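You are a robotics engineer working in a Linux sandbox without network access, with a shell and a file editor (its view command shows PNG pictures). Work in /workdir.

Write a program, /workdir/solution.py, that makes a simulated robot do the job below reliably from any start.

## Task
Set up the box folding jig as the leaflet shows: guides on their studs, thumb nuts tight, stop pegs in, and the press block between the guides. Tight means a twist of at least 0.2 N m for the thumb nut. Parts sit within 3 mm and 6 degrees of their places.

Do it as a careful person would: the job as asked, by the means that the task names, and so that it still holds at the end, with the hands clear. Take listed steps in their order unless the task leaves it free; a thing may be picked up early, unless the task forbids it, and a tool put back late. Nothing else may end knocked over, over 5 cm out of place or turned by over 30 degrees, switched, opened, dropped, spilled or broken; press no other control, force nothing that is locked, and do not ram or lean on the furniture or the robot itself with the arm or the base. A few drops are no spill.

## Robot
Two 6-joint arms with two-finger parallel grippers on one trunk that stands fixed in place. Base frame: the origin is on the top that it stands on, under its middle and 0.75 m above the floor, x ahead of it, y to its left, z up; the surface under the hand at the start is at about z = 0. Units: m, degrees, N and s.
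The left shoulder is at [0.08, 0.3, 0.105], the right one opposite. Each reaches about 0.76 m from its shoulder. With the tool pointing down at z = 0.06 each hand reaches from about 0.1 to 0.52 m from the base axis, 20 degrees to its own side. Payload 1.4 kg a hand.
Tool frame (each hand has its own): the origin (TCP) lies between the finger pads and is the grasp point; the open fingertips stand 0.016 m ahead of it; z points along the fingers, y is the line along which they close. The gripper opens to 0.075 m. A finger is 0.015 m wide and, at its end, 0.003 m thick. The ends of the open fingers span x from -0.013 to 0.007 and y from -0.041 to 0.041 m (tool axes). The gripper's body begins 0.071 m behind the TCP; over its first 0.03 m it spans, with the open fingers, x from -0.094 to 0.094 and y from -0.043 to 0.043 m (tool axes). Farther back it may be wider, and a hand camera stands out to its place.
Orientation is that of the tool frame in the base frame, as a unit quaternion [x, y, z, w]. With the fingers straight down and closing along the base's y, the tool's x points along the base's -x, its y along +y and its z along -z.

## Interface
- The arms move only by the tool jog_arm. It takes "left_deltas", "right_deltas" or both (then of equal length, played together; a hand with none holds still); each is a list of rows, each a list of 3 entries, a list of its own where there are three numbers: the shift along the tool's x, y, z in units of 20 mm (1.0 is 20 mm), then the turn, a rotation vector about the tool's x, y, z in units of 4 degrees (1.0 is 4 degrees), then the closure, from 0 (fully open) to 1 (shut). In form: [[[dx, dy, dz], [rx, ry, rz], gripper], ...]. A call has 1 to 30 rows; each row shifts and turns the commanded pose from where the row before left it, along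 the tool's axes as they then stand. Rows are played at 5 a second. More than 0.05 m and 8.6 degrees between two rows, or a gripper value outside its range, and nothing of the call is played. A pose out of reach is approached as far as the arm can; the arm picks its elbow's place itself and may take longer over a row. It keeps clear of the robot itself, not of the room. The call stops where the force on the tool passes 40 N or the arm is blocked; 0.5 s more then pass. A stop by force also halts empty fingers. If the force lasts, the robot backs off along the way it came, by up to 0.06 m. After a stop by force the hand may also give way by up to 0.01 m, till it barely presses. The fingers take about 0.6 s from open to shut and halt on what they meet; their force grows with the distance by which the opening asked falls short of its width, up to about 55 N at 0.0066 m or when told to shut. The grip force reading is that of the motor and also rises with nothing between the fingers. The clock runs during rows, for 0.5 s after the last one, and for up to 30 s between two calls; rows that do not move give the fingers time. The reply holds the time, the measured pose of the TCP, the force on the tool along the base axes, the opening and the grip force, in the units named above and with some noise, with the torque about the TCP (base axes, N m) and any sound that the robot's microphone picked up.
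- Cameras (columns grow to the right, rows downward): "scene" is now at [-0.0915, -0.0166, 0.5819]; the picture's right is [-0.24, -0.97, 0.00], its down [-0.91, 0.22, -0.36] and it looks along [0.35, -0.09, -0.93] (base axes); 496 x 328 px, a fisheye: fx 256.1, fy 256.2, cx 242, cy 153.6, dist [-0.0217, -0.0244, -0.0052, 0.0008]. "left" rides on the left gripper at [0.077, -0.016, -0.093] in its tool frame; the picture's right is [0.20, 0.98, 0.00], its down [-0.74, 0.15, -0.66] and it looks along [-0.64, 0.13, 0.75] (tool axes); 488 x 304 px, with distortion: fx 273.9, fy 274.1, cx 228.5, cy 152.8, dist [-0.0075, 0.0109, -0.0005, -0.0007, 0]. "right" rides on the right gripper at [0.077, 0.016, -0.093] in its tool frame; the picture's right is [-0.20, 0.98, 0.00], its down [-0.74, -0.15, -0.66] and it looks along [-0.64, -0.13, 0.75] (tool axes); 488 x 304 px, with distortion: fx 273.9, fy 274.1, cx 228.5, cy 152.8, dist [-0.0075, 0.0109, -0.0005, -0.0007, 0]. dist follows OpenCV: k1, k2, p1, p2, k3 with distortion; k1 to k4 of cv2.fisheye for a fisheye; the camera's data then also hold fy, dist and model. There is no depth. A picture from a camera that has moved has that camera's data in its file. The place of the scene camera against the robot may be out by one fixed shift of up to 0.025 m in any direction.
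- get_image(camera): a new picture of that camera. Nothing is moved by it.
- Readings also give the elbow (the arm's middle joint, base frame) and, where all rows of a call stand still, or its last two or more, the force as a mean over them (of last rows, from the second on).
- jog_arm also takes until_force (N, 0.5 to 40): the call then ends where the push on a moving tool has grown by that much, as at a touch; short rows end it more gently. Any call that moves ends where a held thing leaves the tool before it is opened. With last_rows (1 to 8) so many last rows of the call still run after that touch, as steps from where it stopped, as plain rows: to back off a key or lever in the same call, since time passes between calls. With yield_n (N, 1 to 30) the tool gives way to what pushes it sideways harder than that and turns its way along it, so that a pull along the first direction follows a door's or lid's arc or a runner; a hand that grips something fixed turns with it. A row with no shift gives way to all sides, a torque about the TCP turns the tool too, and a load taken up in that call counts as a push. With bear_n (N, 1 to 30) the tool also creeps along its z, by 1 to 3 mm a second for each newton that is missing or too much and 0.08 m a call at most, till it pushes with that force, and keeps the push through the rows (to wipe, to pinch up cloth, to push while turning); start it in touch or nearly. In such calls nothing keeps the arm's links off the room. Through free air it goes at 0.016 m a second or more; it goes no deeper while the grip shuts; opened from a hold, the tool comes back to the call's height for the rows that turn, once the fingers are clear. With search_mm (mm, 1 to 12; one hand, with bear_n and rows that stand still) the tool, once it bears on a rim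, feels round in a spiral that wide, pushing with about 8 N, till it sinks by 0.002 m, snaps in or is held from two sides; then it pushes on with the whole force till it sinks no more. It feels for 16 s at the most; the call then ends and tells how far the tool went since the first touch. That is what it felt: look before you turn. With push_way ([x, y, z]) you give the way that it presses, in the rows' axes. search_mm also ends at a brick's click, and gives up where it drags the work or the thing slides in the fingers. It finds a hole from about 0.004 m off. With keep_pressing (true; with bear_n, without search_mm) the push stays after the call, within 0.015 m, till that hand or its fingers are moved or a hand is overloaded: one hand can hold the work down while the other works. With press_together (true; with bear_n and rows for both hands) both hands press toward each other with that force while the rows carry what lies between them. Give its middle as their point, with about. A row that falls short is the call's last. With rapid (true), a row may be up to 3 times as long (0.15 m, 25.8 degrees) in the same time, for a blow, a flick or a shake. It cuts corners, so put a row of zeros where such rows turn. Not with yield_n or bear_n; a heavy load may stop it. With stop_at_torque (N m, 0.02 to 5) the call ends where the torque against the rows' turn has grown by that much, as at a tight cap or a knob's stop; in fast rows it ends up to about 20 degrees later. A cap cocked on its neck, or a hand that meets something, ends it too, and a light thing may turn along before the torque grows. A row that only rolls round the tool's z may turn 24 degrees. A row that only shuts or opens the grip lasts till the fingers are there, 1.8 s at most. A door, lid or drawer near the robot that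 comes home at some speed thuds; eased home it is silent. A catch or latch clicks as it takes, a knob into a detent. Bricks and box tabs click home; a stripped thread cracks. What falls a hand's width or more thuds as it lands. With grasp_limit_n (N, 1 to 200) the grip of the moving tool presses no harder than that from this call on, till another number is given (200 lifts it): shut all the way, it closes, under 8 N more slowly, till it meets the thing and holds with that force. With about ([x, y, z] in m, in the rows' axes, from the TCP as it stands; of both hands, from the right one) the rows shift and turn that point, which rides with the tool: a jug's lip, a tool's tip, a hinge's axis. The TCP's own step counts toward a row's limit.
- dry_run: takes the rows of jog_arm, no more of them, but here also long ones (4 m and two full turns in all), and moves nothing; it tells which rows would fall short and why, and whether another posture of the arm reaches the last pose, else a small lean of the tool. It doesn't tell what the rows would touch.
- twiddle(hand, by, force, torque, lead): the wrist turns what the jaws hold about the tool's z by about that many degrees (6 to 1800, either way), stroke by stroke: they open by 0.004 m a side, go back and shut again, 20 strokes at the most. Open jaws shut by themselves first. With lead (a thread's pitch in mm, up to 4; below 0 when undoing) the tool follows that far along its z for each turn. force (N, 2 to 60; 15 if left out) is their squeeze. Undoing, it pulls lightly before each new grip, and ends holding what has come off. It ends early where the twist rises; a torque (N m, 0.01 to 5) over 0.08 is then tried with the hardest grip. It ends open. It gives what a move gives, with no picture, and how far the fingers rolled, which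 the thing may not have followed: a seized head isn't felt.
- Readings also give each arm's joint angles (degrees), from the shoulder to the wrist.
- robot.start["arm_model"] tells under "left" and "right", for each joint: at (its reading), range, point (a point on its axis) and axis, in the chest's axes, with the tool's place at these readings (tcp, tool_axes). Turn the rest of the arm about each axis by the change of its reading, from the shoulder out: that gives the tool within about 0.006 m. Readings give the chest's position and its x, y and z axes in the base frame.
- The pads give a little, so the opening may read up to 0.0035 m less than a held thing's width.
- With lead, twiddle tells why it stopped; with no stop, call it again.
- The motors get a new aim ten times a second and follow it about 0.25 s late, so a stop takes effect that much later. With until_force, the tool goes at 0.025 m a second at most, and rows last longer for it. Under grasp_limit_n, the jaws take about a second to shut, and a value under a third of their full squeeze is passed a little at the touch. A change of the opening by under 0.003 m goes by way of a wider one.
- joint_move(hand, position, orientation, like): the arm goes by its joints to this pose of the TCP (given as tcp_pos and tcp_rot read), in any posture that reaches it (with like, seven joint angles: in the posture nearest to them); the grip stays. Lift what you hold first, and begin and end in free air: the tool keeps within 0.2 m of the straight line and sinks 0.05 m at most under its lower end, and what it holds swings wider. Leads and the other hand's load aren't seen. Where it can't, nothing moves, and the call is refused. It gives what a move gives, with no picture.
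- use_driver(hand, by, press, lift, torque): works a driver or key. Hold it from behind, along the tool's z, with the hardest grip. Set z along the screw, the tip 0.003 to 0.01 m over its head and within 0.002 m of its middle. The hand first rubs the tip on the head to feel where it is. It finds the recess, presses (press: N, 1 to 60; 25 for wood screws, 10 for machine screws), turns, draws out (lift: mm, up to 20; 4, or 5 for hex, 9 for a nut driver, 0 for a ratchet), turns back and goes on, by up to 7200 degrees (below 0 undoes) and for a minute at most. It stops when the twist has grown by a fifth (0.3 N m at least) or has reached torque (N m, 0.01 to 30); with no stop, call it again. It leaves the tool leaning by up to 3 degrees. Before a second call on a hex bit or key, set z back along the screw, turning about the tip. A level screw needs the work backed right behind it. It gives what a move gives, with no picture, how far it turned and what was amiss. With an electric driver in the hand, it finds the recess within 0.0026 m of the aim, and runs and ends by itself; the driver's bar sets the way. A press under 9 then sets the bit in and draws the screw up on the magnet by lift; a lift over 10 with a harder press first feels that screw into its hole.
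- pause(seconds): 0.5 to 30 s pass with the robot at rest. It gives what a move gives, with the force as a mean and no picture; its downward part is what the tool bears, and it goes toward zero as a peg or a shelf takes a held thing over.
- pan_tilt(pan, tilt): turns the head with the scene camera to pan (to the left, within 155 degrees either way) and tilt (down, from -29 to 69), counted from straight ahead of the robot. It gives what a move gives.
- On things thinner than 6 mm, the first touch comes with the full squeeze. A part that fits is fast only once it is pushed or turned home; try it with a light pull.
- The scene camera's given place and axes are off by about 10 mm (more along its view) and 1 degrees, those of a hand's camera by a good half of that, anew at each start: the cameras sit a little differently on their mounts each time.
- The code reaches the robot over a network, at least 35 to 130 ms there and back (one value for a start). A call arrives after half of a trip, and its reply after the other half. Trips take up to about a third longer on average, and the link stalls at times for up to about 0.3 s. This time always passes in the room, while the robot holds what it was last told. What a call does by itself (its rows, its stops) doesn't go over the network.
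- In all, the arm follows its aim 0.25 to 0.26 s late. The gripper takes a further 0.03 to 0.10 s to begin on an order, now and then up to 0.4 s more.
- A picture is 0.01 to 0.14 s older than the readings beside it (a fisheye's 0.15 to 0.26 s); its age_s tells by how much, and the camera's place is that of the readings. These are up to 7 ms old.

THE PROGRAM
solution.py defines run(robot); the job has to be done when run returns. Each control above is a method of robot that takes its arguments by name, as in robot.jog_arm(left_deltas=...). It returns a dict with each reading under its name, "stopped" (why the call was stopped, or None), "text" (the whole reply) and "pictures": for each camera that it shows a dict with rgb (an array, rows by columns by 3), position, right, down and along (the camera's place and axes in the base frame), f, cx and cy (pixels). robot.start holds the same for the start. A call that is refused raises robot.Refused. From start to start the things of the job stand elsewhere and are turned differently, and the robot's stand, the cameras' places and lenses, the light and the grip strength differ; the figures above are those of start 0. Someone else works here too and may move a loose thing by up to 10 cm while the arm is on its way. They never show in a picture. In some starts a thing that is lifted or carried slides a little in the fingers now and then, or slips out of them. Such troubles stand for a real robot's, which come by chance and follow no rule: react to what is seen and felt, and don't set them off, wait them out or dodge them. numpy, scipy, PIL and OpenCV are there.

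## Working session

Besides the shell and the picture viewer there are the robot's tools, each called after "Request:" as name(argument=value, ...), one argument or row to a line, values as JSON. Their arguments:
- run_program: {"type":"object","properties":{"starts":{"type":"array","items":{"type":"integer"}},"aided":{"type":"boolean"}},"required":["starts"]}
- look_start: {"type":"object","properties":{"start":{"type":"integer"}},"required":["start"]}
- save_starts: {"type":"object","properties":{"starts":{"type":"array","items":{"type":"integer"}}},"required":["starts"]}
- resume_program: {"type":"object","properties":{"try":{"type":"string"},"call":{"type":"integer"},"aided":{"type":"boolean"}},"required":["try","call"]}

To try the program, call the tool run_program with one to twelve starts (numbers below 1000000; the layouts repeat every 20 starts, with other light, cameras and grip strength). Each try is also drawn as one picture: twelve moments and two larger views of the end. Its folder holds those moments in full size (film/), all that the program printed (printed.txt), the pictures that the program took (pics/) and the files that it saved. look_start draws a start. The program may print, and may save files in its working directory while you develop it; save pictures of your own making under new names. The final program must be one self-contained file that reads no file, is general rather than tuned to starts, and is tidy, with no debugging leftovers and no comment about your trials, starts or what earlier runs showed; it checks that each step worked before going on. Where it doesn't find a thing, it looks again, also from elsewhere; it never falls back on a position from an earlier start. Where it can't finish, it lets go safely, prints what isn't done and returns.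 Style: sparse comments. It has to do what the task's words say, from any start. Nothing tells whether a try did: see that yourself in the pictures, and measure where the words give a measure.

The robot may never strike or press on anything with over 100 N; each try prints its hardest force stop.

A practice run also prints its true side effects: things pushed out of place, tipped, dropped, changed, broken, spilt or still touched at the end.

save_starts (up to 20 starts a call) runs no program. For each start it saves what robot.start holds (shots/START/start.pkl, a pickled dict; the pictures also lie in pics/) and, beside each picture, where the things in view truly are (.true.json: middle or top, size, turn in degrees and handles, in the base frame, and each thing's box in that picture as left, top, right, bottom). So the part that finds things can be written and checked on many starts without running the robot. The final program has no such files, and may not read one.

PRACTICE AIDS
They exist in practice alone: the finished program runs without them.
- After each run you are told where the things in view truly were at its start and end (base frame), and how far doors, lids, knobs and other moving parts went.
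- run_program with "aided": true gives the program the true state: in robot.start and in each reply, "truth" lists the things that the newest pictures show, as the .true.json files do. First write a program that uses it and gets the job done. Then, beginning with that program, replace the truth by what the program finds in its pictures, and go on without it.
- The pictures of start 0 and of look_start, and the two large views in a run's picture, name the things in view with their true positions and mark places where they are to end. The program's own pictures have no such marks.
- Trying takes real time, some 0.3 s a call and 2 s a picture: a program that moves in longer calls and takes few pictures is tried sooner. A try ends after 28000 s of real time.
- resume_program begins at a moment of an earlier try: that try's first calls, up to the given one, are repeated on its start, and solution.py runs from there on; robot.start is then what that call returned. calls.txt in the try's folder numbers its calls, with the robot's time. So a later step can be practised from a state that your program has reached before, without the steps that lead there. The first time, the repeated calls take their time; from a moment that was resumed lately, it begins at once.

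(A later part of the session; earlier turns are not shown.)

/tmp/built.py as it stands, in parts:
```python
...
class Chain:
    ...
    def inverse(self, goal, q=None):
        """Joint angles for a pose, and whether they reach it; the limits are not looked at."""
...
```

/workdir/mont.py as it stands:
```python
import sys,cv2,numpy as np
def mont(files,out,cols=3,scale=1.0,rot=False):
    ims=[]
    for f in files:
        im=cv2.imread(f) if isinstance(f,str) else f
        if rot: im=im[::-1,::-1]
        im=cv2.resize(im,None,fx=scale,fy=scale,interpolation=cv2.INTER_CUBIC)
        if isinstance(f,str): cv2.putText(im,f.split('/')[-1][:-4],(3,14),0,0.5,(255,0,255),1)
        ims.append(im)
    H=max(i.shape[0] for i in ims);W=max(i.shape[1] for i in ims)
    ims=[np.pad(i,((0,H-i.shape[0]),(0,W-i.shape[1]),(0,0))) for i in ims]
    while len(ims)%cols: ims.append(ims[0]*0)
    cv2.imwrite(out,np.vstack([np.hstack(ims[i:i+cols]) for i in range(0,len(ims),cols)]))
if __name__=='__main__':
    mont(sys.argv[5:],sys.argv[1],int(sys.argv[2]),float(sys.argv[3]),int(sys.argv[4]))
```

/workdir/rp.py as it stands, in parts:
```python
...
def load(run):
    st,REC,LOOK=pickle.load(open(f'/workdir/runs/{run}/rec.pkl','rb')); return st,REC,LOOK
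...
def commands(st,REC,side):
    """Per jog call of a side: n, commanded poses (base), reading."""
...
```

View /workdir/runs/012_start11/film.png

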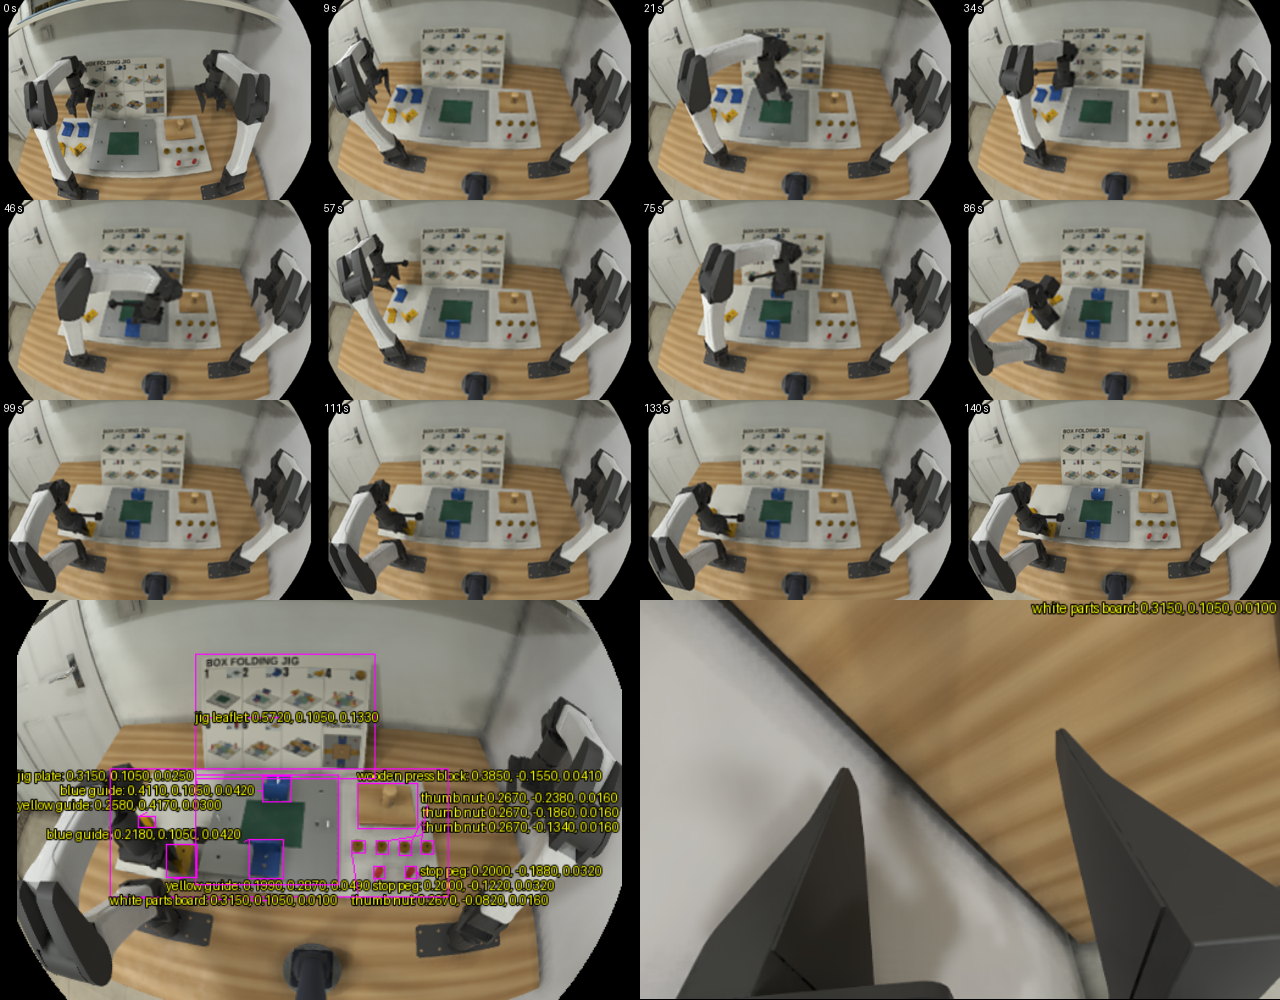

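```bash
cd /workdir && export OMP_NUM_THREADS=1 OPENBLAS_NUM_THREADS=1; cat > a_.py <<'EOF'
from rp import *
for run,side in(('012_start11','left'),('012_start18','right')):
    st,REC,LOOK=load(run); chain,out=commands(st,REC,side)
    print(np.degrees(chain.limits).T, chain.points[:,:], sep='\n')
    c=0
    for n,Ts,q,o,k in out:
        if 'out of reach' in o['text'] and c<2:
            c+=1
            print(run,n,'q',np.degrees(q),[l for l in o['text'].split('\n') if 'reach' in l])
            for T in Ts:
                qq=chain.inverse(T,q)[0]; print('   ',T[:3,3]*1000,np.degrees(qq))
EOF
python a_.py; grep -l "robot's body" runs/*/log.txt; sed -n '/^\[114 /,/^\[126 /p' runs/012_start6/log.txt | cut -c1-220
```

```text
[[-148.  -88.    2.  -88.    2. -118.]
 [ 173.  118.  175.   88.  178.  118.]]
[[0.06 0.3  0.06]
 [0.08 0.3  0.1 ]
 [0.19 0.3  0.34]
 [0.44 0.3  0.36]
 [0.48 0.29 0.28]
 [0.44 0.29 0.25]]
012_start11 64 q [-14.78 -38.5  144.91  71.16  91.56  71.39] ["left hand out of reach, approached as far as the arm can: row 7 (row 7: the arm would meet the robot's body; short by 0.008 m and 2.0 degrees)"]
    [336.99 340.74  63.8 ] [-12.33  10.06 107.3   61.44  91.57  32.93]
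    [319.07 335.57  71.09] [-12.59   5.37 110.96  62.47  91.57  36.77]
    [281.8  324.64  80.66] [-13.14  -4.39 118.57  64.61  91.56  44.76]
    [243.51 313.2   82.61] [-13.72 -14.68 126.6   66.86  91.55  53.18]
    [205.7  301.73  75.88] [-14.34 -25.52 135.07  69.23  91.53  62.06]
    [170.5  290.99  59.85] [-14.98 -36.86 143.92  71.71  91.52  71.34]
    [157.68 287.1   50.85] [-15.24 -41.5  147.54  72.73  91.52  75.14]
    [157.68 287.1   50.85] [-15.24 -41.5  147.54  72.73  91.52  75.14]
    [167.06 288.87  53.73] [-14.66 -40.18 146.44  71.03  91.52  73.9 ]
012_start11 66 q [-14.65 -41.24 145.3   74.06  91.36  75.34] ["left hand out of reach, approached as far as the arm can: row 3 (row 3: the arm would meet the robot's body; short by 0.007 m and 1.0 degrees)"]
    [166.38 284.28  64.13] [-14.14 -42.92 145.11  73.68  90.54  76.5 ]
    [168.3  284.16  54.93] [-14.   -43.11 147.29  71.22  90.47  77.2 ]
    [169.64 284.    47.54] [-13.87 -43.27 149.05  69.23  90.41  77.76]
    [169.64 284.    47.54] [-13.87 -43.27 149.05  69.23  90.41  77.76]
    [165.46 287.47  50.11] [-14.55 -41.92 147.84  70.82  91.43  76.43]
[[-148.  -88.    2.  -88.    2. -118.]
 [ 173.  118.  175.   88.  178.  118.]]
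[[ 0.06 -0.3   0.06]
 [ 0.08 -0.3   0.11]
 [ 0.19 -0.3   0.34]
 [ 0.45 -0.3   0.36]
 [ 0.48 -0.3   0.29]
 [ 0.44 -0.3   0.25]]
012_start18 225 q [  1.43 -34.08 136.11  66.7   89.02 -24.15] ["right hand out of reach, approached as far as the arm can: row 7 (row 7: the arm would meet the robot's body; short by 0.005 m and 7.0 degrees)"]
    [ 186.21 -327.33   70.72] [ -1.53 -31.72 138.94  69.05  85.21 -59.94]
    [ 188.78 -327.4    80.08] [ -1.53 -36.68 138.94  69.05  85.21 -59.94]
    [ 199.49 -329.49  102.42] [ -1.04 -44.09 137.66  67.63  86.63 -56.99]
    [ 198.33 -325.24   94.03] [ -0.21 -38.3  136.8   67.09  87.55 -46.54]
    [ 198.56 -319.82   93.37] [  0.64 -36.15 135.93  66.55  88.5  -35.9 ]
    [ 199.94 -313.47   92.7 ] [  1.48 -34.   135.05  66.    89.45 -25.24]
    [ 202.6  -306.36   91.96] [  2.33 -31.84 134.17  65.45  90.39 -14.56]
    [ 206.6  -298.69   91.09] [  3.18 -29.68 133.29  64.9   91.34  -3.87]
    [ 211.97 -290.72   89.96] [  4.03 -27.5  132.41  64.36  92.29   6.8 ]
    [ 210.6  -290.81   80.86] [  4.03 -23.53 132.41  64.36  92.29   6.8 ]
    [ 210.6  -290.81   80.86] [  4.03 -23.53 132.41  64.36  92.29   6.8 ]
    [ 200.26 -289.48   79.9 ] [  3.7  -24.99 133.53  65.68  91.04   5.81]
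012_start18 228 q [  2.31 -29.28 131.98  68.08  90.18 -12.94] ["right hand out of reach, approached as far as the arm can: row 3 (row 3: the arm would meet the robot's body; short by 0.006 m and 5.0 degrees)"]
    [ 201.81 -313.04  100.93] [  1.84 -31.63 132.11  68.02  90.5  -21.6 ]
    [ 201.31 -309.49   95.93] [  2.22 -30.25 132.54  67.39  90.81 -16.72]
    [ 200.55 -302.13   85.99] [  2.97 -27.48 133.41  66.13  91.42  -6.94]
    [ 200.16 -294.58   76.03] [  3.72 -24.71 134.29  64.87  92.04   2.87]
    [ 200.11 -291.55   72.02] [  4.03 -23.59 134.64  64.37  92.29   6.8 ]
    [ 200.11 -291.55   72.02] [  4.03 -23.59 134.64  64.37  92.29   6.8 ]
    [ 199.31 -289.54   79.56] [  3.69 -25.02 133.64  65.78  91.04   5.81]
runs/012_start11/log.txt
runs/012_start18/log.txt
```

```bash
cd /workdir && sed -n '/^\[448 /,/^\[493 /p' runs/012_start16/log.txt | cut -c1-220
```

```text
[448 868s r1956]   look right [ 1.07 -0.67 -0.09 -0.25  0.08 -0.05] mat 77/77 board 58/90 blue 37/38 yellow 89/96 nut 38/40 peg 52/52
[448 868s r1956] put near left stop peg True [ 0.15  0.46 -0.46  0.39 -0.12 -0.32]
[448 868s r1956] SNAP near left stop peg
[448 868s r1968] plan far right stop peg 10.56 right spot [ -45.  -278.5   16. ] 0.6694
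[451 884s r1993]   look right [-0.2   0.08 -0.04 -0.01 -0.05  0.01] mat 56/62 board 0/39 holder 14/14 block 28/49 peg 23/39
[451 884s r2003] plan far right stop peg 10.61 right spot [ -45.  -278.5   16. ] 0.6694
[454 896s r2024]   look right [-0.    0.99  0.03  0.13 -0.17 -0.06] mat 9/9 board 33/34 holder 12/17 yellow 35/42 nut 48/50 peg 27/49
[457 900s r2038]   look right [ 0.23 -0.19 -0.26  0.04  0.02  0.08] board 25/27 holder 13/21 yellow 23/33 nut 26/27
[457 900s r2038] at part [ 0.46  2.27  0.01  0.55 -0.19 -0.04] False
[458 903s r2046] width 0.0147 rose 0.02223
[460 905s r2054]   look right [ 0.27  0.84 -0.13  0.21 -0.1   0.14] board 102/103 holder 19/28 block 78/89 peg 13/37?
[461 905s r2057]   look right [ 0.    0.01  0.01  0.04 -0.02 -0.02] board 103/103 holder 19/28 block 78/89 peg 16/41?
[461 905s r2057] TROUBLE the stop peg does not sit in the fingers as it should
[464 912s r2074] seat [ 0.02 -0.18 -0.49 -0.02 -0.1  -0.15] [1.  2.6 6.9]
[465 914s r2082] plan far right stop peg 4.742 right far right stop peg [  96. -105.   20.] 3.306
[468 920s r2094]   look right [-0.47 -0.14  0.04 -0.03  0.11  0.08] board 96/111 holder 5/12 block 110/122 peg 24/36
[468 920s r2095] plan far right stop peg 4.49 right far right stop peg [  96. -105.   20.] 3.306
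[471 923s r2103]   look right [-0.32  0.25  0.19  0.03  0.    0.09] board 96/103 holder 6/14 block 82/85 peg 29/43
[473 926s r2109]   look right [ 0.63  0.86 -0.09  0.13  0.14 -0.04] board 106/107 holder 17/25 block 76/93 peg 31/48
[475 928s r2117]   look right [-0.03  0.15  0.06  0.03  0.11 -0.04] board 90/100 holder 15/28 block 82/91 peg 30/56
[475 928s r2117] at part [ 0.02 -0.55 -0.56 -0.47 -0.15 -1.4 ] True
[476 931s r2123] width 0.0147 rose 0.025
[478 935s r2139]   look right [-1.39  0.34 -0.17 -0.16  0.29  0.01] mat 36/41 board 0/13 blue 58/58 yellow 26/26 nut 42/43 peg 10/31?
[479 935s r2141]   look right [-0.04 -0.12  0.05 -0.04  0.06 -0.04] mat 33/41 board 0/12 blue 58/60 yellow 26/26 nut 41/41 peg 9/32?
[479 935s r2141] TROUBLE the stop peg does not sit in the fingers as it should
[481 940s r2155] seat [ 1.84  0.79  0.35  0.4  -0.65  0.06] [0.  0.2 2.5]
[482 943s r2163] plan far right stop peg 0.3197 right far right stop peg [  96. -105.   20.] 0.2975
[485 946s r2171]   look right [ 0.18 -0.94 -0.04 -0.13  0.1  -0.18] mat 79/81 board 0/104 blue 89/91 yellow 29/30 block 42/52 peg 23/39
[485 946s r2171] plan far right stop peg 0.3625 right far right stop peg [  96. -105.   20.] 0.2975
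[488 950s r2179]   look right [ 4.19  2.27  3.95  0.7  -0.33  0.02] mat 69/70 board 0/77 plate 0/8 blue 120/121 block 28/32 nut 43/48 LOST stop peg
[490 954s r2193] survey [('press ', [68.0, -260.0]), ('stop p', [72.0, -180.0])]
[493 967s r2226]   look right [-1.67 -0.06 -0.26 -0.12  0.14  0.11] mat 38/38 board 5/71 plate 8/8 yellow 61/63 block 118/128 nut 33/38 peg 20/36
```

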